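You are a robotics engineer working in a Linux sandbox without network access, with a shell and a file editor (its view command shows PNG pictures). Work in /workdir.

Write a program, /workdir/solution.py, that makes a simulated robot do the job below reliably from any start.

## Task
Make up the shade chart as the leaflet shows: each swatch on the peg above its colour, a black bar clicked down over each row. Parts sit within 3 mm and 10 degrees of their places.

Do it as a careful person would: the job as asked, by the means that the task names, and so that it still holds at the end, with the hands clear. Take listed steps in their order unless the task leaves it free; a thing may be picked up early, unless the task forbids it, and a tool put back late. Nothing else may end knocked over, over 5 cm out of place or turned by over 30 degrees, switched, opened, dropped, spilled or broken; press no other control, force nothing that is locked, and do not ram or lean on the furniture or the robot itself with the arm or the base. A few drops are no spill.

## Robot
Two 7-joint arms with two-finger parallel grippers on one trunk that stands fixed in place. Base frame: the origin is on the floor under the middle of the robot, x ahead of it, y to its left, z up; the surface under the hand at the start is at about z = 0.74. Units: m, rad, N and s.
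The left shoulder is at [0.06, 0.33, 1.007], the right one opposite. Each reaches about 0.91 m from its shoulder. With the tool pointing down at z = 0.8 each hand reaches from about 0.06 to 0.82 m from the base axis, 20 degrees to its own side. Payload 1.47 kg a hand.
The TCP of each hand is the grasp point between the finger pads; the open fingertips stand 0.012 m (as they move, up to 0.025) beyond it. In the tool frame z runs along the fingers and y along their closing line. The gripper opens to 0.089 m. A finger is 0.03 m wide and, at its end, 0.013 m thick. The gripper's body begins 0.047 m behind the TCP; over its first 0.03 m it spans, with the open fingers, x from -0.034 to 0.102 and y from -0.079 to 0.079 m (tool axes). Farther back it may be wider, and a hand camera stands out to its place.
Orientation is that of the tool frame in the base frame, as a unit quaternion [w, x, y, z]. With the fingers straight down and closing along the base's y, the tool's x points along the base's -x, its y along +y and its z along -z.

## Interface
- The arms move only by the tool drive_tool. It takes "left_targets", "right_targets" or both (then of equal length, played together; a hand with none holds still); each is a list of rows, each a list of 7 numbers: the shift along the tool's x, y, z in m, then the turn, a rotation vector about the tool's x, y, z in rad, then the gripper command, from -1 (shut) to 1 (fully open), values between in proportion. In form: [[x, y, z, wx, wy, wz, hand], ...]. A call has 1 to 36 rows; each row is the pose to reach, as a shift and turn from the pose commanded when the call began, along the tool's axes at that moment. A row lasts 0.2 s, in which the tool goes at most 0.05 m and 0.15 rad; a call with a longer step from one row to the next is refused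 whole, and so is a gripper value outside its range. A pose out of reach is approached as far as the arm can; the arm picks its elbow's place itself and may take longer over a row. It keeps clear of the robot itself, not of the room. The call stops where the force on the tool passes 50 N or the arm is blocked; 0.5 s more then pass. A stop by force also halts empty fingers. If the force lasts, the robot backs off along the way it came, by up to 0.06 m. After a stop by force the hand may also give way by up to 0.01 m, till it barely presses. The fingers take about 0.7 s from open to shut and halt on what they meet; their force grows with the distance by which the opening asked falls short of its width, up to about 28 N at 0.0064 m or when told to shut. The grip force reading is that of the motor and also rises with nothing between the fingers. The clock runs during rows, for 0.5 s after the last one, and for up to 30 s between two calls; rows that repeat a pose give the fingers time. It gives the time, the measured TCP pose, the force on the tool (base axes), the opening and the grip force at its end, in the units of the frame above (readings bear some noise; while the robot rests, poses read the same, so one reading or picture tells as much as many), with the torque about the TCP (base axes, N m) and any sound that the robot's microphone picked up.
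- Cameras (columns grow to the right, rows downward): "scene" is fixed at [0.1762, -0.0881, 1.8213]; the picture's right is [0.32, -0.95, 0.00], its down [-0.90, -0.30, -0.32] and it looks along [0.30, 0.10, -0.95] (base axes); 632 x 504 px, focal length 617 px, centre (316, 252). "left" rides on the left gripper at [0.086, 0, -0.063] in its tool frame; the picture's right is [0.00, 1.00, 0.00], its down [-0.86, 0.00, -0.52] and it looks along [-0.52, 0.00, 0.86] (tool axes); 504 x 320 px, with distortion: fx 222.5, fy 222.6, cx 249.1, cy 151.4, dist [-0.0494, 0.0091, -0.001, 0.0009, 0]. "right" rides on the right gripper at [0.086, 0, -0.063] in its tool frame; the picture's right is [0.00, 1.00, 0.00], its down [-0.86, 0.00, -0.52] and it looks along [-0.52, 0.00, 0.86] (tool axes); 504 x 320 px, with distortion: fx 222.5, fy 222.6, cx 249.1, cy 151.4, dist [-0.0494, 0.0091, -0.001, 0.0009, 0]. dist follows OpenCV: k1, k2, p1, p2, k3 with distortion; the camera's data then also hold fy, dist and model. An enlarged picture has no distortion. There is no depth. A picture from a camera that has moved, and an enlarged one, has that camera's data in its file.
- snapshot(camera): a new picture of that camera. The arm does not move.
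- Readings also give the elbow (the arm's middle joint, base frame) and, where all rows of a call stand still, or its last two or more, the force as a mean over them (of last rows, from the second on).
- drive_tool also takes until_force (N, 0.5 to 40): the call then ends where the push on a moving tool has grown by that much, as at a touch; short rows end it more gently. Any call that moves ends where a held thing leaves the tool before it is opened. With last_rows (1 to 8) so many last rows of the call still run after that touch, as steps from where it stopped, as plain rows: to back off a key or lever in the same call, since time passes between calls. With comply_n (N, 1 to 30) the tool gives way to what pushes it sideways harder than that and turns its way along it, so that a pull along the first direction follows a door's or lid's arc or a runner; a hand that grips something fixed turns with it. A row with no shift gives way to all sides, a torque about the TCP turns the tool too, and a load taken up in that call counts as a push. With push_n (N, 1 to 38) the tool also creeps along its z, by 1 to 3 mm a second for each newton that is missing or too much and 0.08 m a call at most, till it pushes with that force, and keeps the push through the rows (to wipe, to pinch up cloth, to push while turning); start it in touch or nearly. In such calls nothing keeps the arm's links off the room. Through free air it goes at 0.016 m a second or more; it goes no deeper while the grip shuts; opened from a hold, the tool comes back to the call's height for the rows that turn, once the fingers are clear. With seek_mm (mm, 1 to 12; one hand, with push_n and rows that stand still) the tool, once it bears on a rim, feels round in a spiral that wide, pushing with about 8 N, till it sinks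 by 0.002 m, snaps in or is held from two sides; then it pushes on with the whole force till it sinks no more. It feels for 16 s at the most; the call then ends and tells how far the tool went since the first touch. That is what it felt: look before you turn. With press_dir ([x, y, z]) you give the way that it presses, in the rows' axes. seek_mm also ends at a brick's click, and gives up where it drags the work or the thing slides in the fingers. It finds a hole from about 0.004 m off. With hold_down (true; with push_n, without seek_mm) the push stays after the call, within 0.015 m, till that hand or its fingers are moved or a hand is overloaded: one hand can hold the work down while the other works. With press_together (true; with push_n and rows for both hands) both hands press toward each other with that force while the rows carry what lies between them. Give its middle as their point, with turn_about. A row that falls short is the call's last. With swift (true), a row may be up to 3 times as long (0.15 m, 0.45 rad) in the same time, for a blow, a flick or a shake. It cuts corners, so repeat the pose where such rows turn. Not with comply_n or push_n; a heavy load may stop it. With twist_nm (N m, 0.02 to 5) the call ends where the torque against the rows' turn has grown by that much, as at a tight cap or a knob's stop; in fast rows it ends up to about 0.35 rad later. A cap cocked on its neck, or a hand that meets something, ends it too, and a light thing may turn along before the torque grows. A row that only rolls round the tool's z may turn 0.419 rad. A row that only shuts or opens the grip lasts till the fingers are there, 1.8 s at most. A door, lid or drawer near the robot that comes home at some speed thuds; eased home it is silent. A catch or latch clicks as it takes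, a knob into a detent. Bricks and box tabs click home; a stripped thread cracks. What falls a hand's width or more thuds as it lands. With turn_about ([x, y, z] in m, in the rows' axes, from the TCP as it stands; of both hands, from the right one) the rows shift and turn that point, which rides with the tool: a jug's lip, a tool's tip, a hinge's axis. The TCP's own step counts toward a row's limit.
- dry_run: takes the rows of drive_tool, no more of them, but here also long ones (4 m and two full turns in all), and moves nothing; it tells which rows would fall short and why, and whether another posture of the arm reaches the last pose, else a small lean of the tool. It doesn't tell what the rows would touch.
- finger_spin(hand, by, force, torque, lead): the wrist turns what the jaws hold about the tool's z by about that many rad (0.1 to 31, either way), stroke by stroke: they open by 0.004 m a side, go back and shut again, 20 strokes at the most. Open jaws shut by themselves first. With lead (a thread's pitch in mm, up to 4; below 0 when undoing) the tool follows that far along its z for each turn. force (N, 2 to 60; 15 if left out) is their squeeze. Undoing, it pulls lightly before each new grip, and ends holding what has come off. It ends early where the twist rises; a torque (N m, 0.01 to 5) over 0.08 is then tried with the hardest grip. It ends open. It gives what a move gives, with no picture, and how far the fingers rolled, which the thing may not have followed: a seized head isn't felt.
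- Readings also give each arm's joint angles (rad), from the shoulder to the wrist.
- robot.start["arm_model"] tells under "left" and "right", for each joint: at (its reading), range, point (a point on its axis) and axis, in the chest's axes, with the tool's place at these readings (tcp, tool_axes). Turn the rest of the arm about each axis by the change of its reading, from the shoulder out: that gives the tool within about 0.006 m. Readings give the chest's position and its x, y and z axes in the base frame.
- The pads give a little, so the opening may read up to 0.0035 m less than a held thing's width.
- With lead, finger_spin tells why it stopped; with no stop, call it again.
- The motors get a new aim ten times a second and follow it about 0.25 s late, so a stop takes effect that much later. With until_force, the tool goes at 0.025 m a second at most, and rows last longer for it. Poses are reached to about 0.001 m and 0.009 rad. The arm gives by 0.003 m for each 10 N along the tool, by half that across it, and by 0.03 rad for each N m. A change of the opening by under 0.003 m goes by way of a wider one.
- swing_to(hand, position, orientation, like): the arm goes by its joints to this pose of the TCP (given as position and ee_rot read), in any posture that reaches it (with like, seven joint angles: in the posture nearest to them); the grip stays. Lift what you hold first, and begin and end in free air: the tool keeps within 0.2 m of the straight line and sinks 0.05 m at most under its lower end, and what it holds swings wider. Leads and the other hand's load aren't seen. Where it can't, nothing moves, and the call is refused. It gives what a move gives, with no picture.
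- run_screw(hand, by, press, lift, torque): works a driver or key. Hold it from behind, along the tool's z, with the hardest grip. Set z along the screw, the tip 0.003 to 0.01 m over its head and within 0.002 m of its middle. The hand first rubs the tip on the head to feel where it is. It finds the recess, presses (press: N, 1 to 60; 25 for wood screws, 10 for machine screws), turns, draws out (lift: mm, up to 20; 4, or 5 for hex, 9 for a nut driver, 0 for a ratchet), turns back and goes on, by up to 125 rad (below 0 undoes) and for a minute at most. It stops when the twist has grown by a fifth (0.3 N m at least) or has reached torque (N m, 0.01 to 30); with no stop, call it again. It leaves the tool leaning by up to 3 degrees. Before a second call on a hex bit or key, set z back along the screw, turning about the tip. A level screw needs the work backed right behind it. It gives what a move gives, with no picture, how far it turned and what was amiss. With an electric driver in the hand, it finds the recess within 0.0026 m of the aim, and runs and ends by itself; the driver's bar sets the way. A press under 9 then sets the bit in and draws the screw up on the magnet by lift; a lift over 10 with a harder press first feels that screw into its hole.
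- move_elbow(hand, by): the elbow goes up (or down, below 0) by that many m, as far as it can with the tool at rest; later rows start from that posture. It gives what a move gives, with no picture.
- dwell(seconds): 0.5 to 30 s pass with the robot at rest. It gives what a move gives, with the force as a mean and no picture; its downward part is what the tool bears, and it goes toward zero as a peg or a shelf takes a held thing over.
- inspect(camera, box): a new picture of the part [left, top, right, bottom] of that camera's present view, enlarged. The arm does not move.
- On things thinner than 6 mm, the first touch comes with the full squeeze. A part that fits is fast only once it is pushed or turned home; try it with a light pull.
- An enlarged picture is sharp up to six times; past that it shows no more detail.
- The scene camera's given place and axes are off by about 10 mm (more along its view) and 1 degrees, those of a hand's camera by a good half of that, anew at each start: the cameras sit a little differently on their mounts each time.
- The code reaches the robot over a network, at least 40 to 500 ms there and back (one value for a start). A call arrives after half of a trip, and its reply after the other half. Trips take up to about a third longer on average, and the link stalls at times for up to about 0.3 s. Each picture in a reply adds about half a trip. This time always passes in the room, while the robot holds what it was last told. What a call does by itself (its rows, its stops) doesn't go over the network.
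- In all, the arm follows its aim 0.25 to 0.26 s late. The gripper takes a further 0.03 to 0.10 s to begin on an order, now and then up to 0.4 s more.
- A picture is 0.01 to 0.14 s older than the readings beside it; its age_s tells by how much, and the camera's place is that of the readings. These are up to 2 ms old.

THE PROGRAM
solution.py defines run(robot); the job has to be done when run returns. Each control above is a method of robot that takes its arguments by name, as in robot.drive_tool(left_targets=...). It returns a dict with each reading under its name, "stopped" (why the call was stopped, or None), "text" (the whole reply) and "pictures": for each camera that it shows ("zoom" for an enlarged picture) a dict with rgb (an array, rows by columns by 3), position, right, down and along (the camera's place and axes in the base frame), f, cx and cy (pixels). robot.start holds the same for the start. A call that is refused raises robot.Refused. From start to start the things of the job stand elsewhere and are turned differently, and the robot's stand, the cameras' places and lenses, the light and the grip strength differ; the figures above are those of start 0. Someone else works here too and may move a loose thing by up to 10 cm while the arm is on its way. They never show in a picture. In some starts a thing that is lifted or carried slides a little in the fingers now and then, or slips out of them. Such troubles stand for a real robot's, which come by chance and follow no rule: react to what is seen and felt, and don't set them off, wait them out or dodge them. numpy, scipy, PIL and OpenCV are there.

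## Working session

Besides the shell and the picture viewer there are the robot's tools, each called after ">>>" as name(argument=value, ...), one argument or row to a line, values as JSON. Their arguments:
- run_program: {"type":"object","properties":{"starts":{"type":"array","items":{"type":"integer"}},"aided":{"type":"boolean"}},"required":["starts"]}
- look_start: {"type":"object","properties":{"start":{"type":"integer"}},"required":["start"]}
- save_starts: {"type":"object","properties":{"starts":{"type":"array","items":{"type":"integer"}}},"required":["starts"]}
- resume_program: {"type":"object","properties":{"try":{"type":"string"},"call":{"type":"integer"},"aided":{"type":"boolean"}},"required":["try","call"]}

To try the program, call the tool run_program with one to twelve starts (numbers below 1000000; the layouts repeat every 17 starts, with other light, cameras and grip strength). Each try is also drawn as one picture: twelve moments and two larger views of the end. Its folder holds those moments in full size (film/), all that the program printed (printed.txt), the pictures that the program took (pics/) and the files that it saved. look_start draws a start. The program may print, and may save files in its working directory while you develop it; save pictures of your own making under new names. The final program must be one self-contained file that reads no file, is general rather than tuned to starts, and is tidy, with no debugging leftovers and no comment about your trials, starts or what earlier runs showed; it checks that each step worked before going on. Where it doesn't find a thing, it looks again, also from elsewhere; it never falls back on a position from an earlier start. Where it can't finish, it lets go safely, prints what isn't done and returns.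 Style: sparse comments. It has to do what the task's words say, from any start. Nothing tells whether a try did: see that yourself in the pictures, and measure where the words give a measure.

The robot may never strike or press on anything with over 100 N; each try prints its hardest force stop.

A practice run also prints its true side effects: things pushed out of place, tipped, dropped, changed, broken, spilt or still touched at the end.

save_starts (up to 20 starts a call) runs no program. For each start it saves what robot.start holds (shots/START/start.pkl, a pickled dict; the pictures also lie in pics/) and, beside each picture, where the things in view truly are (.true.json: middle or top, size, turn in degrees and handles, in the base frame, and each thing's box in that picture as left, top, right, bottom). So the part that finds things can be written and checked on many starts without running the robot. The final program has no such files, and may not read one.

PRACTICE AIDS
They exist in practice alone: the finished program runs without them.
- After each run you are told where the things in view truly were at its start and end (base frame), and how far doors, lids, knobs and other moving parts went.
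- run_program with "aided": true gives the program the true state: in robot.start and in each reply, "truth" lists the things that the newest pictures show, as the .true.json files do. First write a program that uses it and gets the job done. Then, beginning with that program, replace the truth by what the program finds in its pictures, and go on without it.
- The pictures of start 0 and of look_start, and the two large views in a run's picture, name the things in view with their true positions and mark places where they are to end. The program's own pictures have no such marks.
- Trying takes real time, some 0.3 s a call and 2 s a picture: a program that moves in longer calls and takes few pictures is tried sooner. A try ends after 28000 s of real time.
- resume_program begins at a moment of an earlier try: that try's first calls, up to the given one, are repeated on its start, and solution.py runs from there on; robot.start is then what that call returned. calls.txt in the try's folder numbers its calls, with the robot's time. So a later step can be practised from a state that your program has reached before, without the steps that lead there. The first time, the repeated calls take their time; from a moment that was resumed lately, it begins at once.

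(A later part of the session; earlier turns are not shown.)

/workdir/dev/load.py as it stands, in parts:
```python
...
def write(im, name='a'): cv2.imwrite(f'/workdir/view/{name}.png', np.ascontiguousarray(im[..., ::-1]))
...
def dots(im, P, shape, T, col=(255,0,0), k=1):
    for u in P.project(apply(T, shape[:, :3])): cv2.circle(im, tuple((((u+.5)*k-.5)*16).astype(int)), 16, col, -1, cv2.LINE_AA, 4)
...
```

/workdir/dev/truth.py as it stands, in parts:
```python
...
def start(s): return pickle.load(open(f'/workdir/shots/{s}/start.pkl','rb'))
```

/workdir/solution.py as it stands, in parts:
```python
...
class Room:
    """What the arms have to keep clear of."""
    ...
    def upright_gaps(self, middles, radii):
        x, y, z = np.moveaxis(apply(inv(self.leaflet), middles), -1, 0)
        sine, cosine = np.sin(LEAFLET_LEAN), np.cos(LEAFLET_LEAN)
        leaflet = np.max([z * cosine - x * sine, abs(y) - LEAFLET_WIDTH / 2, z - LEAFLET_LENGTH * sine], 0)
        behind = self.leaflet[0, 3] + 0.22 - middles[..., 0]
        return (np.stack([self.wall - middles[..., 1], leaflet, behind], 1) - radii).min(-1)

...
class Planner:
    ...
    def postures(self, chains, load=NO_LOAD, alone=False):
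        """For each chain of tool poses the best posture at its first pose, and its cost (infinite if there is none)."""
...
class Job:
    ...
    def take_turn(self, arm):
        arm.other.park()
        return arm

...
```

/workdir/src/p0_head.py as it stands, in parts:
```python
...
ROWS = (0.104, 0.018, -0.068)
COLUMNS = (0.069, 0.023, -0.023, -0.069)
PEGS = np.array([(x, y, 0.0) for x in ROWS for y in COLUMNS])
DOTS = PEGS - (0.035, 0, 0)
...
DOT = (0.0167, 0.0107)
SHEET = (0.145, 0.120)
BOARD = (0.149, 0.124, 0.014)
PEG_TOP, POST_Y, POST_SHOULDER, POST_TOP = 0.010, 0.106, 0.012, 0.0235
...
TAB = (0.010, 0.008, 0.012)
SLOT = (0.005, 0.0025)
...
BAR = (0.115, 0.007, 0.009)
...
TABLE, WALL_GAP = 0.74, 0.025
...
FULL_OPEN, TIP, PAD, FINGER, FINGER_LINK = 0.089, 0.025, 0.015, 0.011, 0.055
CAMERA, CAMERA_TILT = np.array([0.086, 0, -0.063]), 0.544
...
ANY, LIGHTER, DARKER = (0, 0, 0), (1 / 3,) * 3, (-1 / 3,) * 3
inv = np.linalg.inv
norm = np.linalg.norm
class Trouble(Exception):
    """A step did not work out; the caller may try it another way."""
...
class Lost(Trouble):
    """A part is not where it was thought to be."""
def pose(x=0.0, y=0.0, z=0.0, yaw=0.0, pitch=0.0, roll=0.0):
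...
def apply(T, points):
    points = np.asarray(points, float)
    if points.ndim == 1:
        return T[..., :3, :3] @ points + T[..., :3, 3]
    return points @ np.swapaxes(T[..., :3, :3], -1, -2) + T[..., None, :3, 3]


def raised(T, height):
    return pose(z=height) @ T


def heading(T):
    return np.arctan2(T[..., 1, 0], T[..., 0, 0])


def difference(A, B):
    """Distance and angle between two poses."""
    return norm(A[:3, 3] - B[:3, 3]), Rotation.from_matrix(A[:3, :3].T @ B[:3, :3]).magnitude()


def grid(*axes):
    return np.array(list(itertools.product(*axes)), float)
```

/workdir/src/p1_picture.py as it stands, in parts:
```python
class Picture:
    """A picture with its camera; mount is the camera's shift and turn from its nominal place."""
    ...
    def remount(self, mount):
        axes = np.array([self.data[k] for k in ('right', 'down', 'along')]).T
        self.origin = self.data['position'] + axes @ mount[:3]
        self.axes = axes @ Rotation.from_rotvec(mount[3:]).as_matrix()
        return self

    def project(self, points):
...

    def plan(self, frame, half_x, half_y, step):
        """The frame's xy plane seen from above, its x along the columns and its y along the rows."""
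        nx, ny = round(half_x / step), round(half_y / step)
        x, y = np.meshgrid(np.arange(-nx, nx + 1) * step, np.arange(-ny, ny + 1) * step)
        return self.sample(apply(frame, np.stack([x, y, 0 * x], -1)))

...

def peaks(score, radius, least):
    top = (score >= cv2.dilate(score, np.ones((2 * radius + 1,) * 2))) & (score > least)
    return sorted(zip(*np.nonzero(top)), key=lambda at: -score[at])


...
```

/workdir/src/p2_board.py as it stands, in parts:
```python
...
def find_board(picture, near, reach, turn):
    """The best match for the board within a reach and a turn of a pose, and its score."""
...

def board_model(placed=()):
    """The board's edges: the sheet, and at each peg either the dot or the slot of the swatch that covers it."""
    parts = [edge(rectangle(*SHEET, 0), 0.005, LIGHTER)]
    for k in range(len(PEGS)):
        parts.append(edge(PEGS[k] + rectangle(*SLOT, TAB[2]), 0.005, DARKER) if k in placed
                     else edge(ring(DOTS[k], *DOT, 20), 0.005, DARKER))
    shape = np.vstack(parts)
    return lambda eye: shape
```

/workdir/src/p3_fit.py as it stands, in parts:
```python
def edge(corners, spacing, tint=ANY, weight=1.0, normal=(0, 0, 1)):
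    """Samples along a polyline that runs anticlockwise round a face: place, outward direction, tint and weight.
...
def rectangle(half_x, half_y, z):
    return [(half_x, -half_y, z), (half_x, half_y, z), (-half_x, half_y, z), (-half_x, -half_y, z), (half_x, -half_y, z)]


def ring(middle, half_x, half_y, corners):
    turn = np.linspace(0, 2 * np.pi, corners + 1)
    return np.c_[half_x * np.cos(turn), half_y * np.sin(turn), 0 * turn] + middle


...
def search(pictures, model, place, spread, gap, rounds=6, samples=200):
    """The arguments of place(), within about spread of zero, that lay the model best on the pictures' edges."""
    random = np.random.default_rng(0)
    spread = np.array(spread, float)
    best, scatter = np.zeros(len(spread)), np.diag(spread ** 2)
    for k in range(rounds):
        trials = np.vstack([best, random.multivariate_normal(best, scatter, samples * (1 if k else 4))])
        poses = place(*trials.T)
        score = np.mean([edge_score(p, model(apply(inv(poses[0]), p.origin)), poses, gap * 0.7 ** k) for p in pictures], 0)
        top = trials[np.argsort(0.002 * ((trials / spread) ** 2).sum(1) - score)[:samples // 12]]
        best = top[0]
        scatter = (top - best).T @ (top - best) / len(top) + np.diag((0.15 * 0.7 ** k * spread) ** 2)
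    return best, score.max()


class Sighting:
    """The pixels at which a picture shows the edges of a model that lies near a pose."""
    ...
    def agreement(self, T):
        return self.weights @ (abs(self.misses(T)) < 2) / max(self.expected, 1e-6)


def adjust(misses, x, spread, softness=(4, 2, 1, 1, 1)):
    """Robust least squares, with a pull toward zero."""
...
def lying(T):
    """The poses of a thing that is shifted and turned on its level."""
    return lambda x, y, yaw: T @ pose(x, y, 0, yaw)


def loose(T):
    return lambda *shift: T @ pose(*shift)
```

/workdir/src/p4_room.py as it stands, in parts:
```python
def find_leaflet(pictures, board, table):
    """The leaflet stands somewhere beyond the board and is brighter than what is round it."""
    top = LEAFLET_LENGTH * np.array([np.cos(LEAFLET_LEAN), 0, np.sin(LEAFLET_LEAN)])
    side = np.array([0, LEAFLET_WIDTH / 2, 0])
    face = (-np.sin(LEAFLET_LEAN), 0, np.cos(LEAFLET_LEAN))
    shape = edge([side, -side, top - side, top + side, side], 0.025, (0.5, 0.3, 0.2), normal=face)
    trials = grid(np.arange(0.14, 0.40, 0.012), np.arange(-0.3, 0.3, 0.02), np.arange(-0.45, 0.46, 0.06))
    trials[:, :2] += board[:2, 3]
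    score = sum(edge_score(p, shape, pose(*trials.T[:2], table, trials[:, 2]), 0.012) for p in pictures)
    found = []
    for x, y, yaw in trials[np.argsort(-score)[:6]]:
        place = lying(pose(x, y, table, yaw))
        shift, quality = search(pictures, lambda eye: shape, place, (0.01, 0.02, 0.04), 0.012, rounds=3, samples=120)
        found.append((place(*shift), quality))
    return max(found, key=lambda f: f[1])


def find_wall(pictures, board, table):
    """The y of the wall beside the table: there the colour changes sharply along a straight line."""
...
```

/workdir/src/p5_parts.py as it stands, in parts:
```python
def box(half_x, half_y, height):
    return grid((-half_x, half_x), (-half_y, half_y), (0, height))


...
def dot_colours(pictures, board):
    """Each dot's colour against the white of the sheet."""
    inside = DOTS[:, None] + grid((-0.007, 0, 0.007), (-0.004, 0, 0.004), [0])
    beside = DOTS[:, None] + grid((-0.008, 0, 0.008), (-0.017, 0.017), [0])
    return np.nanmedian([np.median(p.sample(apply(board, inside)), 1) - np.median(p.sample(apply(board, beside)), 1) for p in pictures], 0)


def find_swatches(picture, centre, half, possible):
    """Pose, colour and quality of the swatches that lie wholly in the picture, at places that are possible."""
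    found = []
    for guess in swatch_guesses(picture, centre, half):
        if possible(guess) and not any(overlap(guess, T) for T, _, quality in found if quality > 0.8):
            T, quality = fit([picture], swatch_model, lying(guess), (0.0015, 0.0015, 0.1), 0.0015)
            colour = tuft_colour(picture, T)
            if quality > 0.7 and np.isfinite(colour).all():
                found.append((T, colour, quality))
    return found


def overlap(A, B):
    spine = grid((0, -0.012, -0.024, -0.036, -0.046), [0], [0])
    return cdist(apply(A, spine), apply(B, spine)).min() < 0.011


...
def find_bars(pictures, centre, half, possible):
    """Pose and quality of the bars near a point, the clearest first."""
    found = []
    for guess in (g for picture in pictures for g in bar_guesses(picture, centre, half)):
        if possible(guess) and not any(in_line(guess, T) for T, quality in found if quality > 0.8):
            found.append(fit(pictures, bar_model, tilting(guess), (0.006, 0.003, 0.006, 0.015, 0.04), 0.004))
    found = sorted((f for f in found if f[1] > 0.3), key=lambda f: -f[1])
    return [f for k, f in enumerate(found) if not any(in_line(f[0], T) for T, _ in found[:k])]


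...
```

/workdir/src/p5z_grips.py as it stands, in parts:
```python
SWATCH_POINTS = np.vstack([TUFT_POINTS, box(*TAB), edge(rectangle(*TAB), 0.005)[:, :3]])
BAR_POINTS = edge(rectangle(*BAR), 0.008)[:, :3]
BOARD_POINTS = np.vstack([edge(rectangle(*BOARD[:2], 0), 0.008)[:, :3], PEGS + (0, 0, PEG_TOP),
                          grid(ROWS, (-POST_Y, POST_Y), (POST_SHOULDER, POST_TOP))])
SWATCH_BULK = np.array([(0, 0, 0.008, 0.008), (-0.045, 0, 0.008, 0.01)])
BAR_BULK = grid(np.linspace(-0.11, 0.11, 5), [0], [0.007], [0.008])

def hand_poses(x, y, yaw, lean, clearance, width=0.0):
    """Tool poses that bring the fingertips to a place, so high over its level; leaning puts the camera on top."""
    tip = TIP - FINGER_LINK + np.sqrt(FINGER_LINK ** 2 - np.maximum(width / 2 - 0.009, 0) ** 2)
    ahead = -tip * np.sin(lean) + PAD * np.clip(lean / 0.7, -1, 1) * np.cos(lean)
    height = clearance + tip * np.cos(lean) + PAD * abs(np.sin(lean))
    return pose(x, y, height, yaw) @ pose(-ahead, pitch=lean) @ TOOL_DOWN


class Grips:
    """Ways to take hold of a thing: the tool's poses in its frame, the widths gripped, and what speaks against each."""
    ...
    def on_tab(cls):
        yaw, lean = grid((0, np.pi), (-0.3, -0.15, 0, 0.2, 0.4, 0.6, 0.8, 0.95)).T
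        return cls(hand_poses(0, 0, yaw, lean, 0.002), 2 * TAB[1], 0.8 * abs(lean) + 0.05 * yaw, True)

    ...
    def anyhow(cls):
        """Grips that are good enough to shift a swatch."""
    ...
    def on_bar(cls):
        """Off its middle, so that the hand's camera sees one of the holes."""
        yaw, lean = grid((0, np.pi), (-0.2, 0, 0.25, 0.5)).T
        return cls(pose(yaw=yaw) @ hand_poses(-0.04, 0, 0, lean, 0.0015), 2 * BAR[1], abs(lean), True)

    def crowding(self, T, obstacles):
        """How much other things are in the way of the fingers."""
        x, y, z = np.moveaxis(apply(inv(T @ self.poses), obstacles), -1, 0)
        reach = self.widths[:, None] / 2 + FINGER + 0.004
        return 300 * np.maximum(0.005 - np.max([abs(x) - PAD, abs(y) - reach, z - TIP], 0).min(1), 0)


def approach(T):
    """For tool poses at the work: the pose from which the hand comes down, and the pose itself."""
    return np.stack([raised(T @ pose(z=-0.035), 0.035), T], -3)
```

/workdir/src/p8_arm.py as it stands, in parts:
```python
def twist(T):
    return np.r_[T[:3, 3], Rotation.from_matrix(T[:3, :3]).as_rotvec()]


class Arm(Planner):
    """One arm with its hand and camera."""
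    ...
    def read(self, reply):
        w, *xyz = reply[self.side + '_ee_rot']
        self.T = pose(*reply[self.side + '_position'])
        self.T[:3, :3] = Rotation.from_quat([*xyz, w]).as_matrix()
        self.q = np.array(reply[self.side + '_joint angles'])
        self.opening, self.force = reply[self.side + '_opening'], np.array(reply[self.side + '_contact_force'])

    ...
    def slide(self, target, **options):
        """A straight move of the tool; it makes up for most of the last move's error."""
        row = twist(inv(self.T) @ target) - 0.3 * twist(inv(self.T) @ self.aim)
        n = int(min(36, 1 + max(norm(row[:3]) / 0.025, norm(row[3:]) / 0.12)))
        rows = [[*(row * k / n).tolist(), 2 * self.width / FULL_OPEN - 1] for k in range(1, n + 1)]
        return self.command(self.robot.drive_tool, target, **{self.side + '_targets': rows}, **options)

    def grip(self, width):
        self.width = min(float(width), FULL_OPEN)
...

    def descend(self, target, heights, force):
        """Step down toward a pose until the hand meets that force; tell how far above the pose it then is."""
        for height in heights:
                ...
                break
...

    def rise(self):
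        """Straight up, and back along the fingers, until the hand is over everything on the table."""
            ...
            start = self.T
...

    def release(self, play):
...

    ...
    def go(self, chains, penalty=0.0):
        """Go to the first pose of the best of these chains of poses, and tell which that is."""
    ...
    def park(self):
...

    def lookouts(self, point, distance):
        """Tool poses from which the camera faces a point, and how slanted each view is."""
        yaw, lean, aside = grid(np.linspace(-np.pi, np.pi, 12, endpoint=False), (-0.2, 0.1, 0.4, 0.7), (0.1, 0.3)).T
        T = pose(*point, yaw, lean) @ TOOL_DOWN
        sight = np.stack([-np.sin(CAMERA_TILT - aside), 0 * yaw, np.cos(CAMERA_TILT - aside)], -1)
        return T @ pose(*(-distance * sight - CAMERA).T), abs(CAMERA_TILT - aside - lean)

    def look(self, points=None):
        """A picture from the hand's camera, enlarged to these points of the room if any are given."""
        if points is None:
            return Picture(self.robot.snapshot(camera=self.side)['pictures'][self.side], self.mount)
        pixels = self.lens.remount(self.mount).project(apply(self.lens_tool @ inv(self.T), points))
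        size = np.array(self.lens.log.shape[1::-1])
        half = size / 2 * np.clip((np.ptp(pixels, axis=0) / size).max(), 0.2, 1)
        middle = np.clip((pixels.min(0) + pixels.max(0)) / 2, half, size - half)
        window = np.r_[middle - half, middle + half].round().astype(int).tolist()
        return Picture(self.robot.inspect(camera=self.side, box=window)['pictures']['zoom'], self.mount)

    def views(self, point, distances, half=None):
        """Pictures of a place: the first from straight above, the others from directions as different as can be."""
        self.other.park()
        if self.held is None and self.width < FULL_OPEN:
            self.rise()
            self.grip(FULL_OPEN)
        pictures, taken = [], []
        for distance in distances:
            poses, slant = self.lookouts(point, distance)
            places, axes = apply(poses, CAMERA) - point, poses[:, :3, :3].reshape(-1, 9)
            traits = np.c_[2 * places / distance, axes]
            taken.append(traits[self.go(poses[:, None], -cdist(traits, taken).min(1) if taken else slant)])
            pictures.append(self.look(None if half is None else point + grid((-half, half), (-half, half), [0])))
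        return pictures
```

View /workdir/view/a.png

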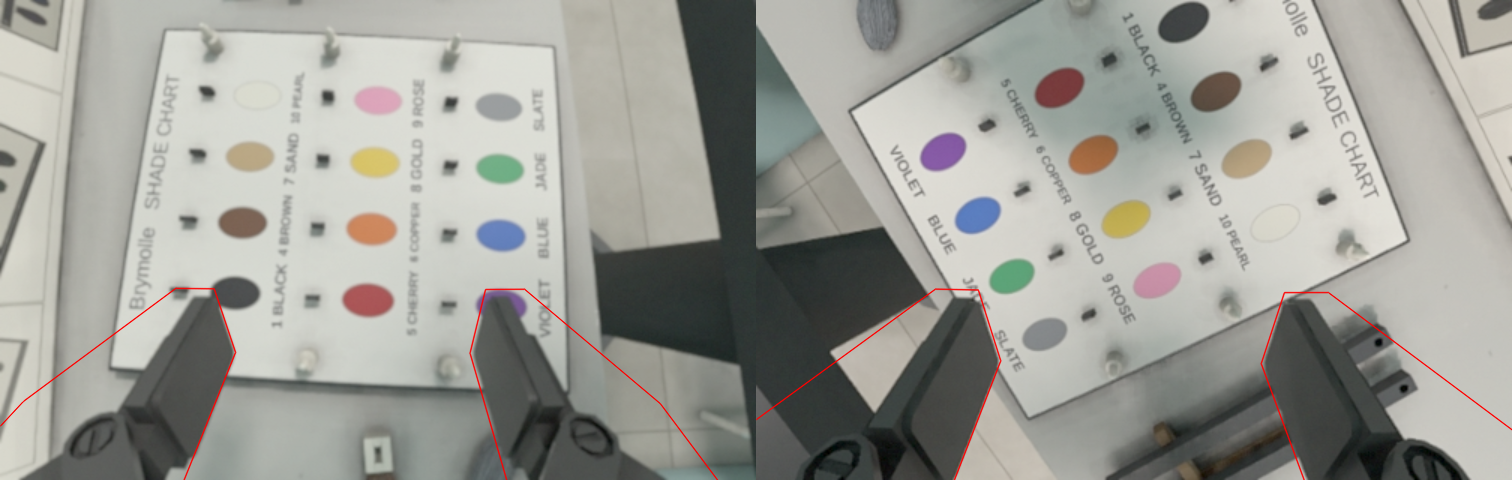

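```bash
cd /workdir; python - <<'EOF'
import re
def sub(f,a,b,n=1):
    s=open(f).read(); assert a in s,(f,a); open(f,'w').write(s.replace(a,b,n))
sub('src/p1_picture.py','''    def plan(self, frame''','''    def hide(self, points):
        """Blank out what a convex body covers."""
        cv2.fillConvexPoly(self.log, cv2.convexHull(self.project(points).round().astype(np.int32)), (np.nan,) * 3)

    def plan(self, frame''')
sub('src/p5z_grips.py','''def hand_poses(x, y, yaw, lean, clearance, width=0.0):
    """Tool poses that bring the fingertips to a place, so high over its level; leaning puts the camera on top."""
    tip = TIP - FINGER_LINK + np.sqrt(FINGER_LINK ** 2 - np.maximum(width / 2 - 0.009, 0) ** 2)
''','''def fingertip(opening):
    """How far the fingers end beyond the TCP."""
    return TIP - FINGER_LINK + np.sqrt(FINGER_LINK ** 2 - np.maximum(opening / 2 - 0.009, 0) ** 2)


def hand_poses(x, y, yaw, lean, clearance, width=0.0):
    """Tool poses that bring the fingertips to a place, so high over its level; leaning puts the camera on top."""
    tip = fingertip(width)
''')
sub('src/p5z_grips.py','''        yaw, lean = grid((0, np.pi), (-0.2, 0, 0.25, 0.5)).T
        return cls(pose(yaw=yaw) @ hand_poses(-0.04, 0, 0, lean, 0.0015), 2 * BAR[1], abs(lean), True)''','''        x, yaw, lean = grid((-0.04, -0.075), (0, np.pi), (-0.2, 0, 0.25, 0.5, 0.8)).T
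        return cls(pose(yaw=yaw) @ hand_poses(x, 0, 0, lean, 0.0015), 2 * BAR[1], abs(lean) - 30 * (x + 0.04), True)''')
sub('src/p8_arm.py','''        if points is None:
            return Picture(self.robot.snapshot(camera=self.side)['pictures'][self.side], self.mount)
        pixels = self.lens.remount(self.mount).project(apply(self.lens_tool @ inv(self.T), points))
        size = np.array(self.lens.log.shape[1::-1])
        half = size / 2 * np.clip((np.ptp(pixels, axis=0) / size).max(), 0.2, 1)
        middle = np.clip((pixels.min(0) + pixels.max(0)) / 2, half, size - half)
        window = np.r_[middle - half, middle + half].round().astype(int).tolist()
        return Picture(self.robot.inspect(camera=self.side, box=window)['pictures']['zoom'], self.mount)
''','''        if points is None:
            picture = Picture(self.robot.snapshot(camera=self.side)['pictures'][self.side], self.mount)
        else:
            picture = Picture(self.robot.inspect(camera=self.side, box=self.window(points))['pictures']['zoom'], self.mount)
        finger = np.vstack([grid((-PAD, PAD), (0, 0.013), [0]), grid((-PAD, PAD), (0, 0.022), [-0.055])])
        for side in (1, -1):
            picture.hide(apply(self.T, (finger + (0, self.opening / 2, fingertip(self.opening))) * (1, side, 1)))
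        return picture

    def window(self, points):
        pixels = self.lens.remount(self.mount).project(apply(self.lens_tool @ inv(self.T), points))
        size = np.array(self.lens.log.shape[1::-1])
        pixels = np.clip(pixels, 0, size)
        half = size / 2 * np.clip(1.2 * (np.ptp(pixels, axis=0) / size).max(), 0.2, 1)
        middle = np.clip((pixels.min(0) + pixels.max(0)) / 2, half, size - half)
        return np.r_[middle - half, middle + half].round().astype(int).tolist()
''')
sub('src/p8_arm.py','''        self.other.park()
        if self.held is None and self.width < FULL_OPEN:
            self.rise()
            self.grip(FULL_OPEN)
        pictures''','''        self.take_turn()
        pictures''')
sub('src/p8_arm.py','''    def lookouts(self''','''    def take_turn(self):
        """Get the other arm out of the way, and the fingers out of the camera's view."""
        self.other.park()
        if self.held is None and self.width < FULL_OPEN:
            self.rise()
            self.grip(FULL_OPEN)

    def lookouts(self''')
sub('src/p2_board.py','''def board_model(placed=()):
    """The board's edges: the sheet, and at each peg either the dot or the slot of the swatch that covers it."""
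    parts = [edge(rectangle(*SHEET, 0), 0.005, LIGHTER)]
    for k in range(len(PEGS)):
        parts.append(edge(PEGS[k] + rectangle(*SLOT, TAB[2]), 0.005, DARKER) if k in placed
                     else edge(ring(DOTS[k], *DOT, 20), 0.005, DARKER))
    shape = np.vstack(parts)
''','''def board_model(swatches=(), bars=()):
    """The edges that the board shows with swatches on these pegs and bars over these rows."""
    parts = [edge(rectangle(*SHEET, 0), 0.005, LIGHTER)]
    for k in range(len(PEGS)):
        if k not in swatches:
            parts.append(edge(ring(DOTS[k], *DOT, 20), 0.005, DARKER))
        elif k // len(COLUMNS) not in bars:
            parts.append(edge(PEGS[k] + rectangle(*SLOT, TAB[2]), 0.005, DARKER))
    shape = np.vstack(parts)
''')
EOF
cat > src/p9_job.py <<'EOF'
class Part:
    """A loose part: its seat in the board's frame, and where it lies (None while that is not known)."""

    def __init__(self, name, seat):
        self.name, self.seat = name, seat
        self.T, self.done, self.attempts = None, False, 0


class Swatch(Part):
    model, points, bulk = staticmethod(swatch_model), SWATCH_POINTS, SWATCH_BULK
    grips = Grips.on_tab(), Grips.anyhow()
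    # The ways onto the seat, how deep the peg goes in, and how well a pose is known before a close look.
    entries, entry_penalties = pose()[None], np.zeros(1)
    depth = PEG_TOP
    doubt = (0.002, 0.002, 0.0005, 0.06, 0.01, 0.01)


class Bar(Part):
    model, points, bulk = staticmethod(bar_model), BAR_POINTS, BAR_BULK
    grips = Grips.on_bar(),
    turns = grid((0, np.pi), (0, -0.12, 0.12, -0.2, 0.2, -0.26, 0.26, -0.32, 0.32))
    entries, entry_penalties = pose(yaw=turns[:, 0], roll=turns[:, 1]), 12 * abs(turns[:, 1])
    depth = POST_TOP - POST_SHOULDER
    doubt = (0.003, 0.002, 0.002, 0.01, 0.015, 0.01)


def colour_features(colours):
    """Hue counts for more than brightness."""
    return colours - 0.65 * np.mean(colours, -1, keepdims=True)


class Scene:
    """What is known of the table, and the looks that keep it up to date."""

    def __init__(self, robot):
        self.robot, self.random = robot, np.random.default_rng(0)
        pictures = [Picture(data) for data in robot.start['pictures'].values()]
        board = self.spot_board(pictures)
        wall = min(find_wall(pictures, board, TABLE)[0], 0.5) - 0.02
        self.room = Room(TABLE, wall, board, find_leaflet(pictures, board, TABLE)[0] @ pose(-0.02))
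        self.arms = self.left, self.right = Arm(robot, 'left', self.room), Arm(robot, 'right', self.room)
        self.left.other, self.right.other = self.right, self.left
        self.swatches = [Swatch(f'swatch {k + 1}', pose(*peg)) for k, peg in enumerate(PEGS)]
        self.bars = [Bar(f'bar {k + 1}', pose(x, 0, POST_SHOULDER, np.pi / 2)) for k, x in enumerate(ROWS)]
        self.colours, self.table_points, self.leads = None, [], []

    @staticmethod
    def spot_board(pictures):
        return max((find_board(p, pose(0.58, 0, TABLE + BOARD[2]), 0.33, np.pi) for p in pictures), key=score)[0]

    def get_bearings(self):
        pictures = self.calibrate(self.right) + self.calibrate(self.left)
        self.colours = dot_colours(pictures[-5:], self.room.board)
        pictures += self.left.views(np.array([self.room.board[0, 3] + 0.06, 0.33, TABLE]), [0.32])
        self.room.leaflet = find_leaflet(pictures, self.room.board, TABLE)[0]
        self.room.wall = min(find_wall(pictures, self.room.board, TABLE)[0], 0.6) - 0.005

    def calibrate(self, arm):
        """Work out from several views of the board where it lies and how the hand's camera sits on its mount."""
        model, doubt = board_model(), (0.003, 0.003, 0.006, 0.02, 0.008, 0.008)
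        for _ in range(4):
            pictures = arm.views(self.room.board[:3, 3], (0.30, 0.22, 0.26, 0.2, 0.24))
            guesses = [find_board(pictures[0], self.room.board @ pose(yaw=yaw), 0.15, 1.3)[0] for yaw in (0, np.pi)]
            first, _ = max((fit(pictures[:1], model, loose(T), doubt, 0.003) for T in guesses), key=score)
            level = pose(*first[:2, 3], self.room.board[2, 3], heading(first))
            seen = [fit([p], model, loose(find_board(p, level, 0.03, 0.15)[0]), doubt, 0.003)[0] for p in pictures]
            sightings = [Sighting(p, model, T, 0.002) for p, T in zip(pictures, seen)]

            def misses(x):
                for picture in pictures:
                    picture.remount(x[:6])
                return np.concatenate([s.misses(level @ pose(*x[6:])) for s in sightings])

            spread = [0.005] * 3 + [0.008] * 3 + [0.02, 0.02, 0.0005, 0.05]
            x = adjust(misses, np.zeros(10), spread, (30, 10, 4, 2, 1, 1, 1))
            misses(x)
            board = level @ pose(*x[6:])
            if min(s.agreement(board) for s in sightings) > 0.7:
                arm.mount, self.room.board = x[:6], board
                return pictures
            arm.park()
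            self.room.board = self.spot_board([Picture(self.robot.snapshot(camera='scene')['pictures']['scene'])])
        raise Trouble('the board was not found')

    def follow_board(self, picture):
        """The board is loose, so its place is measured anew whenever it matters."""
        model = board_model(*([k for k, part in enumerate(parts) if part.done] for parts in (self.swatches, self.bars)))
        found = [fit([picture], model, lying(self.room.board), (0.003, 0.003, 0.015), 0.003)]
        if found[0][1] < 0.65:
            guess, _ = find_board(picture, self.room.board, 0.12, 0.7)
            found.append(fit([picture], model, lying(guess), (0.004, 0.004, 0.03), 0.003))
        board, quality = max(found, key=score)
        if quality < 0.45:
            raise Trouble('the board is not where it was')
        self.room.board = board

    def look_at_board(self, arm):
        for picture in (arm.views(self.room.board[:3, 3] + self.jitter(k * 0.02), [0.26 + 0.03 * k])[0] for k in range(3)):
            with contextlib.suppress(Trouble):
                self.follow_board(picture)
                return picture
        raise Trouble('the board was not found')

    def jitter(self, size):
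        return self.random.uniform(-size, size, 3) * (1, 1, 0)

    def may_lie_at(self, T):
        """Whether a loose part could be there: not inside the board, the leaflet or the robot, and not a seated one."""
        x, y, z = apply(inv(self.room.board), T[:3, 3])
        over_board = abs(x) < BOARD[0] + 0.007 and abs(y) < BOARD[1] + 0.007
        if T[0, 3] < 0.2 or self.room.upright_gaps(T[None, None, :3, 3], 0).min() < 0 or over_board and z < -0.005:
            return False
        return not any(part.done and norm(part.seat[:2, 3] - (x, y)) < 0.008 for part in self.swatches + self.bars)

    def swatch_lookouts(self):
        """Places to look at: where something was lost, beside the board, and then all round."""
        x, y = self.room.board[:2, 3]
        near, far = np.linspace(y + 0.21, self.room.wall - 0.13, 2)
        beside = [(x - 0.11, near), (x + 0.05, near), (x + 0.21, near), (x + 0.21, far), (x + 0.05, far), (x - 0.11, far)]
        around = grid(x + np.array([-0.16, -0.02, 0.12, 0.26]), np.arange(y - 0.22, far + 0.1, 0.15))
        around = sorted(around, key=lambda at: norm(at - (x, near)))
        return [np.array([*at, TABLE]) + self.jitter(0.015) for at in self.leads + beside + around]

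    def survey_swatches(self):
        """Find all loose swatches and tell them apart by matching their colours to the dots."""
        wanted = [k for k, swatch in enumerate(self.swatches) if not swatch.done]
        found, matches = [], []
        for centre in self.swatch_lookouts():
            arm = self.left if centre[1] > self.room.board[1, 3] - 0.05 else self.right
            try:
                picture, = arm.views(centre, [0.28], 0.095)
            except NoWay:
                continue
            for level in (0, BOARD[2])[:1 + (norm(centre - self.room.board[:3, 3]) < 0.18)]:
                found += find_swatches(picture, centre + (0, 0, level), 0.17, self.may_lie_at)
            found.sort(key=score, reverse=True)
            distinct = [f for k, f in enumerate(found) if not any(overlap(f[0], other[0]) for other in found[:k])]
            if distinct:
                tufts = colour_features(np.array([colour for _, _, colour in distinct]) + 0.15)
                cost = cdist(tufts, colour_features(self.colours[wanted]), 'sqeuclidean')
                pairs = zip(*linear_sum_assignment(cost - 0.3 * np.array([[f[1]] for f in distinct])))
                matches = [(wanted[j], distinct[i][0]) for i, j in pairs if cost[i, j] < 0.3]
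            if len(matches) == len(wanted):
                break
        for k in wanted:
            self.swatches[k].T = dict(matches).get(k)
        self.table_points += [apply(T, SWATCH_POINTS) for _, T in matches]

    def survey_bars(self):
        wanted = [bar for bar in self.bars if not bar.done]
        x, y = self.room.board[:2, 3]
        for at in self.leads + [(x, y - 0.26), (x - 0.1, y - 0.36), (x + 0.1, y - 0.36), (x, y), (x, y + 0.26)]:
            centre = np.array([*at, TABLE]) + self.jitter(0.015)
            with contextlib.suppress(NoWay):
                found = find_bars(self.right.views(centre, [0.33] * 3, 0.17), centre, 0.26, self.may_lie_at)
                if found:
                    for bar, (T, _) in itertools.zip_longest(wanted, found[:len(wanted)], fillvalue=(None, 0)):
                        bar.T = T
                    return

    def survey(self, part):
        self.look_at_board(self.left if isinstance(part, Swatch) else self.right)
        self.survey_swatches() if isinstance(part, Swatch) else self.survey_bars()
        if part.T is None:
            raise Lost('it was not found')

    def measure(self, arm, part, T):
        """The part's pose after a close look near a pose, or None if it is not there."""
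        T, quality = fit([arm.look(apply(T, part.points))], part.model, loose(T), part.doubt, 0.002)
        return T if quality > 0.55 else None

    def measure_hold(self, arm, part):
        """How the part sits between the fingers; it may have slid."""
        T = arm.T @ arm.held
        near = part.points[norm(apply(T, part.points) - apply(arm.T, CAMERA), axis=1) < 0.14]
        picture = arm.look(apply(T, near))
        found = [fit([picture], part.model, loose(T), (0.002, 0.001, 0.001, 0.02, 0.03, 0.015), 0.0015)]
        if found[0][1] < 0.7:
            found.append(fit([picture], part.model, loose(T), (0.007, 0.001, 0.004, 0.03, 0.2, 0.02), 0.002))
        T, quality = max(found, key=score)
        if quality < 0.4:
            raise Trouble('it has shifted in the fingers')
        arm.held = inv(arm.T) @ T

    def obstacles(self, part):
        board = self.room.board
        others = [apply(board @ p.seat if p.done else p.T, p.points) for p in self.swatches + self.bars
                  if p is not part and (p.done or p.T is not None)]
        return np.vstack([apply(board, BOARD_POINTS), *others])


class Job(Scene):
    ATTEMPTS = 9
    DETOUR = 4

    def carry_out(self):
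        self.get_bearings()
        for parts in (self.swatches, self.bars):
            while not all(part.done for part in parts):
                for part in parts:
                    while not part.done:
                        self.attempt(part)
                self.review(parts)

    def attempt(self, part):
        part.attempts += 1
        try:
            if part.T is None:
                self.survey(part)
            arm, grips = self.pick_up(part)
            if grips.exact and np.isfinite(self.seating_costs(arm, part, arm.held[None])[0]):
                self.put_on(arm, part)
            else:
                self.set_down(arm, part)
        except Trouble as trouble:
            self.let_go(part)
            part.T = None
            if part.attempts >= self.ATTEMPTS:
                raise Trouble(f'{part.name}: {trouble}') from trouble
        if part.attempts > self.ATTEMPTS:
            raise Trouble(f'{part.name} does not stay in its place')

    def seating_costs(self, arm, part, holds):
        """How hard it is for the arm to reach the seat with the part held in each of these ways."""
        targets = self.room.board @ part.seat @ part.entries @ inv(holds)[:, None]
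        costs = arm.postures(approach(targets.reshape(-1, 4, 4)), alone=True)[1]
        return (costs.reshape(len(holds), -1) + part.entry_penalties).min(1)

    def choose_grip(self, part):
        """The arm and the kind of grip that are best for the part, and the penalty of each such grip."""
        options = []
        for grips, arm in itertools.product(part.grips, self.arms):
            onward = self.seating_costs(arm, part, inv(grips.poses)) if grips.exact else np.inf
            penalty = grips.penalties + grips.crowding(part.T, self.obstacles(part)) + 0.3 * arm.parked
            penalty += np.minimum(onward, self.DETOUR) if isinstance(part, Swatch) else onward
            penalty += self.random.uniform(0, 0.25 * (part.attempts - 1), len(penalty))
            costs = penalty + arm.postures(approach(part.T @ grips.poses), alone=True)[1]
            options.append(((arm, grips, penalty), -costs.min()))
        return max(options, key=score)[0]

    def pick_up(self, part):
        arm, grips, penalty = self.choose_grip(part)
        arm.take_turn()
        k = arm.go(approach(part.T @ grips.poses), penalty)
        self.leads = [part.T[:2, 3]]
        part.T = self.measure(arm, part, part.T)
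        if part.T is None:
            raise Lost('it is no longer where it was')
        target = part.T @ grips.poses[k]
        arm.grip(grips.widths[k] + 0.012)
        if arm.descend(target, (0.02, 0.008, 0.003, 0), 3) > 0.005:
            raise Trouble('something is in the way of the fingers')
        if arm.force[2] > 2:
            arm.slide(raised(arm.T, 0.001))
        arm.grip(0)
        if abs(arm.opening - grips.widths[k]) > (0.002 if grips.exact else 0.011):
            raise Lost('the fingers missed it')
        arm.held, arm.bulk = inv(arm.T) @ part.T, part.bulk
        return arm, grips

    def hover_over_seat(self, arm, part):
        """Bring the part to just above its seat; give the tool pose that seats it."""
        for _ in range(4):
            board, held = self.room.board, arm.held
            entry = part.entries[arm.go(approach(board @ part.seat @ part.entries @ inv(held)), part.entry_penalties)]
            self.follow_board(arm.look())
            if difference(board, self.room.board)[0] < 0.01:
                arm.descend(self.room.board @ part.seat @ entry @ inv(held), [part.depth + 0.01], 3)
                self.follow_board(arm.look())
                self.measure_hold(arm, part)
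                if difference(held, arm.held)[1] < 0.15:
                    return self.room.board @ part.seat @ entry @ inv(arm.held)
        raise Trouble('it cannot be lined up with its seat')

    def put_on(self, arm, part):
        heights = part.depth * np.array([1.6, 1.3, 1.1, 0.8, 0.5, 0.2, -0.1])
        for x, y in ((0, 0), (0.0015, 0), (-0.0015, 0), (0, 0.001), (0, -0.001)):
            arm.heard = ''
            target = self.hover_over_seat(arm, part)
            seat = self.room.board @ part.seat
            if arm.descend(seat @ pose(x, y) @ inv(seat) @ target, heights, 4) < 0.6 * part.depth:
                break
        else:
            raise Trouble('it does not go onto its seat')
        arm.release(0.006)
        self.leads = [seat[:2, 3]]
        if isinstance(part, Bar):
            self.press_home(arm, part)
        arm.take_turn()
        self.check(part, self.measure(arm, part, seat))

    def press_home(self, arm, bar):
        """Press on both ends of a bar with shut fingers."""
        yaw, lean = grid(np.linspace(0, 2 * np.pi, 12, endpoint=False), (0, 0.25, 0.5)).T
        arm.grip(0)
        for end in (-1, 1):
            poses = self.room.board @ bar.seat @ hand_poses(0.08 * end, 0, yaw, lean, BAR[2])
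            target = poses[arm.go(approach(poses), lean + 0.3 * abs(np.sin(yaw)))]
            arm.descend(target, (0.012, 0.005, 0, -0.004, -0.008), 15)
            arm.rise()

    def check(self, part, T):
        """Note where a part that should be in its seat was seen."""
        seat, middle = self.room.board @ part.seat, part.points.mean(0)
        part.T = T
        part.done = T is not None and norm(apply(T, middle) - apply(seat, middle)) < 0.0027 and difference(T, seat)[1] < 0.14

    def review(self, parts):
        """A last look at parts that were put on."""
        arm = self.left if parts is self.swatches else self.right
        picture = self.look_at_board(arm)
        for part in parts:
            self.check(part, self.measure(arm, part, self.room.board @ part.seat))

    def free_places(self, arm, swatch):
        """Poses on the bare table from which a swatch can go on to its peg, and the cost of that."""
        corners = apply(self.room.board, box(*BOARD[:2], 0))
        known = ConvexHull(np.vstack([corners, *self.table_points])[:, :2]).equations
        x, y = self.room.board[:2, 3]
        spots = grid(x + np.arange(-0.2, 0.25, 0.02), y + np.arange(0.17, 0.5, 0.02), [TABLE])
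        room = cdist(spots[:, :2], self.obstacles(swatch)[:, :2]).min(1)
        inside = -(spots[:, :2] @ known[:, :2].T + known[:, 2]).max(1)
        rating = 30 * np.maximum(0.055 - room, 0) + 30 * np.maximum(0.02 - inside, 0) + 2 * norm(spots[:, :2] - (x - 0.1, y), axis=1)
        best = np.argsort(rating)[:16:4]
        index, yaw = grid(best, np.linspace(0, 2 * np.pi, 12, endpoint=False)).T
        places = pose(*spots[index.astype(int)].T, yaw) @ pose(0.02)
        grips, onward = swatch.grips[0], []
        for other in self.arms:
            costs = self.seating_costs(other, swatch, inv(grips.poses)) + grips.penalties
            for k in np.argsort(costs)[:5]:
                onward.append(costs[k] + other.postures(approach(places @ grips.poses[k]), alone=True)[1])
        return places, rating[index.astype(int)] + np.minimum(np.min(onward, 0), 2 * self.DETOUR)

    def set_down(self, arm, part):
        """Lay a swatch on a free spot of the table, or a bar where it came from."""
        places, penalty = self.free_places(arm, part) if isinstance(part, Swatch) else (part.T[None], 0.0)
        place = places[arm.go(approach(places @ inv(arm.held)), penalty)]
        arm.descend(place @ inv(arm.held), (0.02, 0.008, 0.003, 0, -0.003, -0.006), 3)
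        arm.release(0.008)
        part.T, self.leads = place, [place[:2, 3]]

    def let_go(self, part):
        """Free both hands without dropping anything."""
        for arm in self.arms:
            with contextlib.suppress(Trouble):
                if arm.held is not None:
                    self.set_down(arm, part)
            with contextlib.suppress(Trouble):
                if arm.held is not None:
                    arm.descend(arm.T, -np.arange(0.03, arm.T[2, 3] - TABLE + 0.03, 0.03), 3)
            if arm.width == 0:
                self.leads = [arm.T[:2, 3]]
                arm.release(0.008)

    def withdraw(self):
        for arm in self.arms:
            with contextlib.suppress(Trouble):
                arm.park()


def run(robot):
    job = Job(robot)
    try:
        job.carry_out()
    except Trouble as trouble:
        missing = ', '.join(part.name for part in job.swatches + job.bars if not part.done)
        print(f'Stopped because of {trouble}. Not done: {missing or "the last check"}.')
    job.withdraw()
EOF
python - <<'EOF'
def sub(f,a,b,n=1):
    s=open(f).read(); assert a in s,(f,a); open(f,'w').write(s.replace(a,b,n))
sub('/workdir/src/p0_head.py','''def grid(*axes):
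    return np.array(list(itertools.product(*axes)), float)
''','''def grid(*axes):
    return np.array(list(itertools.product(*axes)), float)


def score(finding):
    return finding[1]
''')
sub('/workdir/src/p5_parts.py','''"""Pose, colour and quality of''','''"""Pose, quality and colour of''')
sub('/workdir/src/p5_parts.py','for T, _, quality in found if quality > 0.8','for T, quality, _ in found if quality > 0.8')
sub('/workdir/src/p5_parts.py','found.append((T, colour, quality))','found.append((T, quality, colour))')
sub('/workdir/src/p5_parts.py','''    found = sorted((f for f in found if f[1] > 0.3), key=lambda f: -f[1])''','''    found = sorted(((T, quality) for T, quality in found if quality > 0.3 and possible(T)), key=score, reverse=True)''')
sub('/workdir/src/p4_room.py','key=lambda f: f[1]','key=score')
s=open('/workdir/src/p4_room.py').read().replace("    score = sum(edge","    scores = sum(edge").replace("np.argsort(-score)","np.argsort(-scores)"); open('/workdir/src/p4_room.py','w').write(s)
s=open('/workdir/src/p3_fit.py').read().replace("        score = np.mean([edge","        scores = np.mean([edge").replace(".sum(1) - score)",".sum(1) - scores)").replace("return best, score.max()","return best, scores.max()"); open('/workdir/src/p3_fit.py','w').write(s)
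sub('/workdir/src/p1_picture.py','''def peaks(score, radius, least):
    top = (score >= cv2.dilate(score, np.ones((2 * radius + 1,) * 2))) & (score > least)
    return sorted(zip(*np.nonzero(top)), key=lambda at: -score[at])''','''def peaks(response, radius, least):
    top = (response >= cv2.dilate(response, np.ones((2 * radius + 1,) * 2))) & (response > least)
    return sorted(zip(*np.nonzero(top)), key=lambda at: -response[at])''')
sub('/workdir/src/p5_parts.py','''    return np.nanmedian([np.median(p.sample''','''    return np.nanmedian([np.median(p.sample''')
EOF
cat > dev/harness.py <<'EOF'
import pickle, time as _time, sys as _sys, traceback as _tb
np.set_printoptions(precision=4, suppress=True, linewidth=250)
LOG = []; FITS = []; DBG = open('debug.txt', 'w', buffering=1); SPY = None
def dbg(*a): print(f'[{SPY.n if SPY else 0} p{len(LOG) - 1}]', *a, file=DBG)
def _stack(k=2, n=5):
    f = _sys._getframe(k); out = []
    while f and len(out) < n:
        if f.f_code.co_name not in ('<genexpr>', 'wrapped', '<lambda>', 'call'): out.append(f.f_code.co_name)
        f = f.f_back
    return out
class Spy:
    def __init__(self, robot):
        self.r, self.start, self.Refused, self.last, self.n = robot, robot.start, robot.Refused, robot.start, 0
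        self.truth = robot.start.get('truth'); self.job = None; self.seen = set()
    def __getattr__(self, name):
        def call(**kw):
            try:
                reply = getattr(self.r, name)(**kw)
            except self.Refused as e:
                dbg('REFUSED', name, e, kw); raise
            self.n += 1
            if reply.get('pictures'):
                self.truth = reply.get('truth')
                side = kw['camera']; arm = getattr(self.job, side, None); pic = list(reply['pictures'].values())[0]
                LOG.append(dict(n=self.n, side=side, stack=_stack(), pic=pic, truth=self.truth, T=getattr(arm, 'T', None), mount=getattr(arm, 'mount', None),
                                opening=getattr(arm, 'opening', None), board=self.job.room.board, held=getattr(arm, 'held', None), done=[p.done for p in self.job.swatches + self.job.bars]))
            else:
                self.last = reply
                notes = [l[:200] for l in reply['text'].split('\n') if not l.startswith(('left_', 'right_', 'chest', 'time', 'stops so far', 'hardest')) and 'changed by as much' not in l]
                if notes: dbg('NOTE', name, _stack()[1:4], notes, reply['stopped'] if reply['stopped'] and 'changed by' not in reply['stopped'] else '')
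                if name == 'swing_to':
                    dq = abs(np.array(reply[kw['hand'] + '_joint angles']) - kw['like'])
                    if dq.max() > 0.35: dbg('POSTURE', np.round(kw['like'], 2), reply[kw['hand'] + '_joint angles'])
            return reply
        return call
def _err(T, model):
    out = []
    for t in SPY.truth or []:
        c, a = np.array(t['centre']), np.radians(t['yaw'])
        if model is swatch_model and 'swatch' in t['name']: d = apply(inv(T), c) - (-0.023, 0, 0.006); y = a + np.pi / 2 - heading(T)
        elif model is bar_model and t['name'] == 'clamp bar': d = apply(inv(T), c) - (0, 0, 0.0045); y = (a - heading(T) + np.pi / 2) % np.pi - np.pi / 2
        elif model not in (swatch_model, bar_model) and t['name'] == 'shade board': d = (apply(inv(T), c)) * (1, 1, 0); y = a + np.pi / 2 - heading(T)
        else: continue
        out.append((norm(d), f"true {t['name'].split()[0]} d {np.round(d * 1000, 1)} yaw {np.degrees((y + np.pi) % (2 * np.pi) - np.pi):.1f} tilt {t['tilt']}"))
    return min(out)[1] if out else ''
_fit = fit
def fit(pictures, model, place, spread, gap):
    T, q = _fit(pictures, model, place, spread, gap)
    st = _stack(); T0 = place(*np.zeros(len(spread))); w = twist(inv(T0) @ T)
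    FITS.append(dict(pics=[k for k, l in enumerate(LOG) if any(l['pic'] is p.data for p in pictures)], stack=st, T0=T0, T=T, q=q, spread=spread, gap=gap))
    if st[0] not in ('find_swatches', 'calibrate') or (q > 0.7 and st[0] != 'calibrate'):
        dbg('  fit', '<'.join(st[:2]), f'q {q:.2f} shift', np.round(w[:3] * 1000, 1), np.round(np.degrees(w[3:]), 1), _err(T, model))
    return T, q
def _wrap(cls, name, before=None, after=None):
    f = getattr(cls, name)
    def wrapped(self, *a, **k):
        if before: dbg(before(self, *a, **k))
        try:
            r = f(self, *a, **k)
        except Trouble as e:
            if not getattr(e, 'told', 0):
                e.told = 1; dbg('TROUBLE in', name, type(e).__name__, e); TROUBLES.append(f'{SPY.n}:{name}:{e}')
            raise
        if after: dbg(after(self, r, *a, **k))
        return r
    setattr(cls, name, wrapped)
TROUBLES = []
_wrap(Job, 'attempt', lambda s, p: f'=== {p.name} attempt {p.attempts + 1} t={SPY.last["time"]}', lambda s, r, p: f'--- done {p.done}')
_wrap(Job, 'calibrate', None, lambda s, r, a: f'cal {a.side} {a.mount} board {s.room.board[:3, 3]} {heading(s.room.board):.3f} {_err(s.room.board, None)}')
_wrap(Job, 'get_bearings', None, lambda s, r: f'wall {s.room.wall:.3f} leaflet {s.room.leaflet[:3, 3]} {heading(s.room.leaflet):.2f}')
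_wrap(Job, 'survey', lambda s, p: f'survey leads {s.leads}', lambda s, r, p: 'surveyed ' + ' '.join(f'{q.name}:{None if q.T is None else np.round(q.T[:3, 3], 3)}' for q in (s.swatches if p in s.swatches else s.bars) if not q.done))
_wrap(Job, 'pick_up', None, lambda s, r, p: f'picked {r[0].side} exact {r[1].exact} opening {r[0].opening} held {np.round(r[0].held[:3, 3] * 1000, 1)} lean {np.degrees(np.arccos(-r[0].T[2, 2])):.0f} cam side {r[0].held[0, 0]:.1f}')
for _n in ('put_on', 'set_down', 'review', 'let_go', 'press_home'): _wrap(Job, _n, lambda s, *a, _n=_n: _n)
_wrap(Arm, 'descend', None, lambda s, r, T, h, f: f'  descend {_stack(3)[0]} to {r * 1000:.1f} F {s.force} off {np.round((s.T[:2, 3] - T[:2, 3]) * 1000, 1)} {s.heard}')
_Job = Job
class Job(_Job):
    def __init__(self, robot):
        SPY.job = self; super().__init__(robot)
_run = run
def run(robot):
    global SPY
    SPY = Spy(robot); t0 = _time.process_time()
    try:
        (experiment if 'experiment' in globals() else _run)(SPY)
    except Exception:
        dbg(_tb.format_exc()); print(_tb.format_exc()[-700:])
    job = SPY.job
    print('t', SPY.last['time'], 'cpu', round(_time.process_time() - t0), 'calls', SPY.n, 'pics', len(LOG), 'attempts', [p.attempts for p in job.swatches + job.bars], [t[:70] for t in TROUBLES[:6]])
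    for l in LOG: l['pic'] = dict(l['pic'], rgb=cv2.imencode('.png', l['pic']['rgb'])[1])
    pickle.dump((LOG, dict(room=vars(job.room), mounts={a.side: a.mount for a in job.arms}, fits=FITS)), open('log.pkl', 'wb'))
EOF
echo "" > dev/e0.py; dev/build.sh e0; python -c "
import solution" ; rm -f debug.txt
```

```text
1333 solution.py
```

>>> run_program(
  starts=[0],
  aided=true,
)

```text
start 0: the program ran to its end; ended at 1260 s after 984 calls; force stops 0; side effects: none; picture: runs/010_start0/film.png
truly, at the start (base frame, m): shade board middle [0.504, -0.091, 0.759], turned -93.0 degrees; black swatch middle [0.775, 0.28, 0.746], turned 105.0 degrees; brown swatch middle [0.484, 0.096, 0.746], turned -176.0 degrees; beige swatch middle [0.398, 0.277, 0.746], turned -148.0 degrees; white swatch middle [0.636, 0.126, 0.746], turned -50.0 degrees; red swatch middle [0.528, 0.229, 0.746], turned -104.0 degrees; orange swatch middle [0.411, 0.369, 0.746], turned -77.0 degrees; yellow swatch middle [0.522, 0.295, 0.746], turned 91.0 degrees; pink swatch middle [0.618, 0.419, 0.746], turned -61.0 degrees; purple swatch middle [0.624, 0.221, 0.746], turned 88.0 degrees; blue swatch middle [0.637, 0.29, 0.746], turned -88.0 degrees; green swatch middle [0.746, 0.189, 0.746], turned -23.0 degrees; grey swatch middle [0.417, 0.095, 0.746], turned -34.0 degrees; clamp bar middle [0.488, -0.278, 0.754], turned 3.0 degrees; clamp bar middle [0.49, -0.32, 0.754], turned 3.0 degrees; clamp bar middle [0.481, -0.433, 0.75], turned -144.0 degrees
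truly, at the end (base frame, m): shade board middle [0.504, -0.092, 0.759], turned -93.0 degrees; black swatch middle [0.588, -0.027, 0.76], turned -93.0 degrees; brown swatch middle [0.586, -0.073, 0.76], turned -94.0 degrees; beige swatch middle [0.583, -0.12, 0.76], turned -93.0 degrees; white swatch middle [0.58, -0.165, 0.76], turned -94.0 degrees; red swatch middle [0.502, -0.023, 0.76], turned -93.0 degrees; orange swatch middle [0.5, -0.068, 0.76], turned -94.0 degrees; yellow swatch middle [0.497, -0.113, 0.76], turned -94.0 degrees; pink swatch middle [0.495, -0.16, 0.76], turned -93.0 degrees; purple swatch middle [0.417, -0.017, 0.76], turned -93.0 degrees; blue swatch middle [0.414, -0.064, 0.76], turned -93.0 degrees; green swatch middle [0.412, -0.109, 0.76], turned -94.0 degrees; grey swatch middle [0.409, -0.155, 0.76], turned -94.0 degrees; clamp bar middle [0.478, -0.435, 0.75], turned 36.0 degrees; clamp bar middle [0.497, -0.319, 0.754], turned 2.0 degrees; clamp bar middle [0.482, -0.434, 0.759], turned -145.0 degrees
solution.py:1314: RuntimeWarning: invalid value encountered in arccos
  _wrap(Job, 'pick_up', None, lambda s, r, p: f'picked {r[0].side} exact {r[1].exact} opening {r[0].opening} held {np.round(r[0].held[:3, 3] * 1000, 1)} lean {np.degrees(np.arccos(-r[0].T[2, 2])):.0f} cam side {r[0].held[0, 0]:.1f}')
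Stopped because of bar 1: it has shifted in the fingers. Not done: bar 1, bar 2, bar 3.
t 1260.1 cpu 193 calls 983 pics 241 attempts [2, 1, 1, 1, 1, 1, 1, 1, 1, 1, 2, 1, 9, 0, 0] ['51:put_on:the left arm cannot get there', '485:put_on:it does not go onto its seat', '603:pick_up:it is no longer where it was', '657:pick_up:it is no longer where it was', '667:pick_up:it is no longer where it was', '740:put_on:it does not go onto its seat']
```

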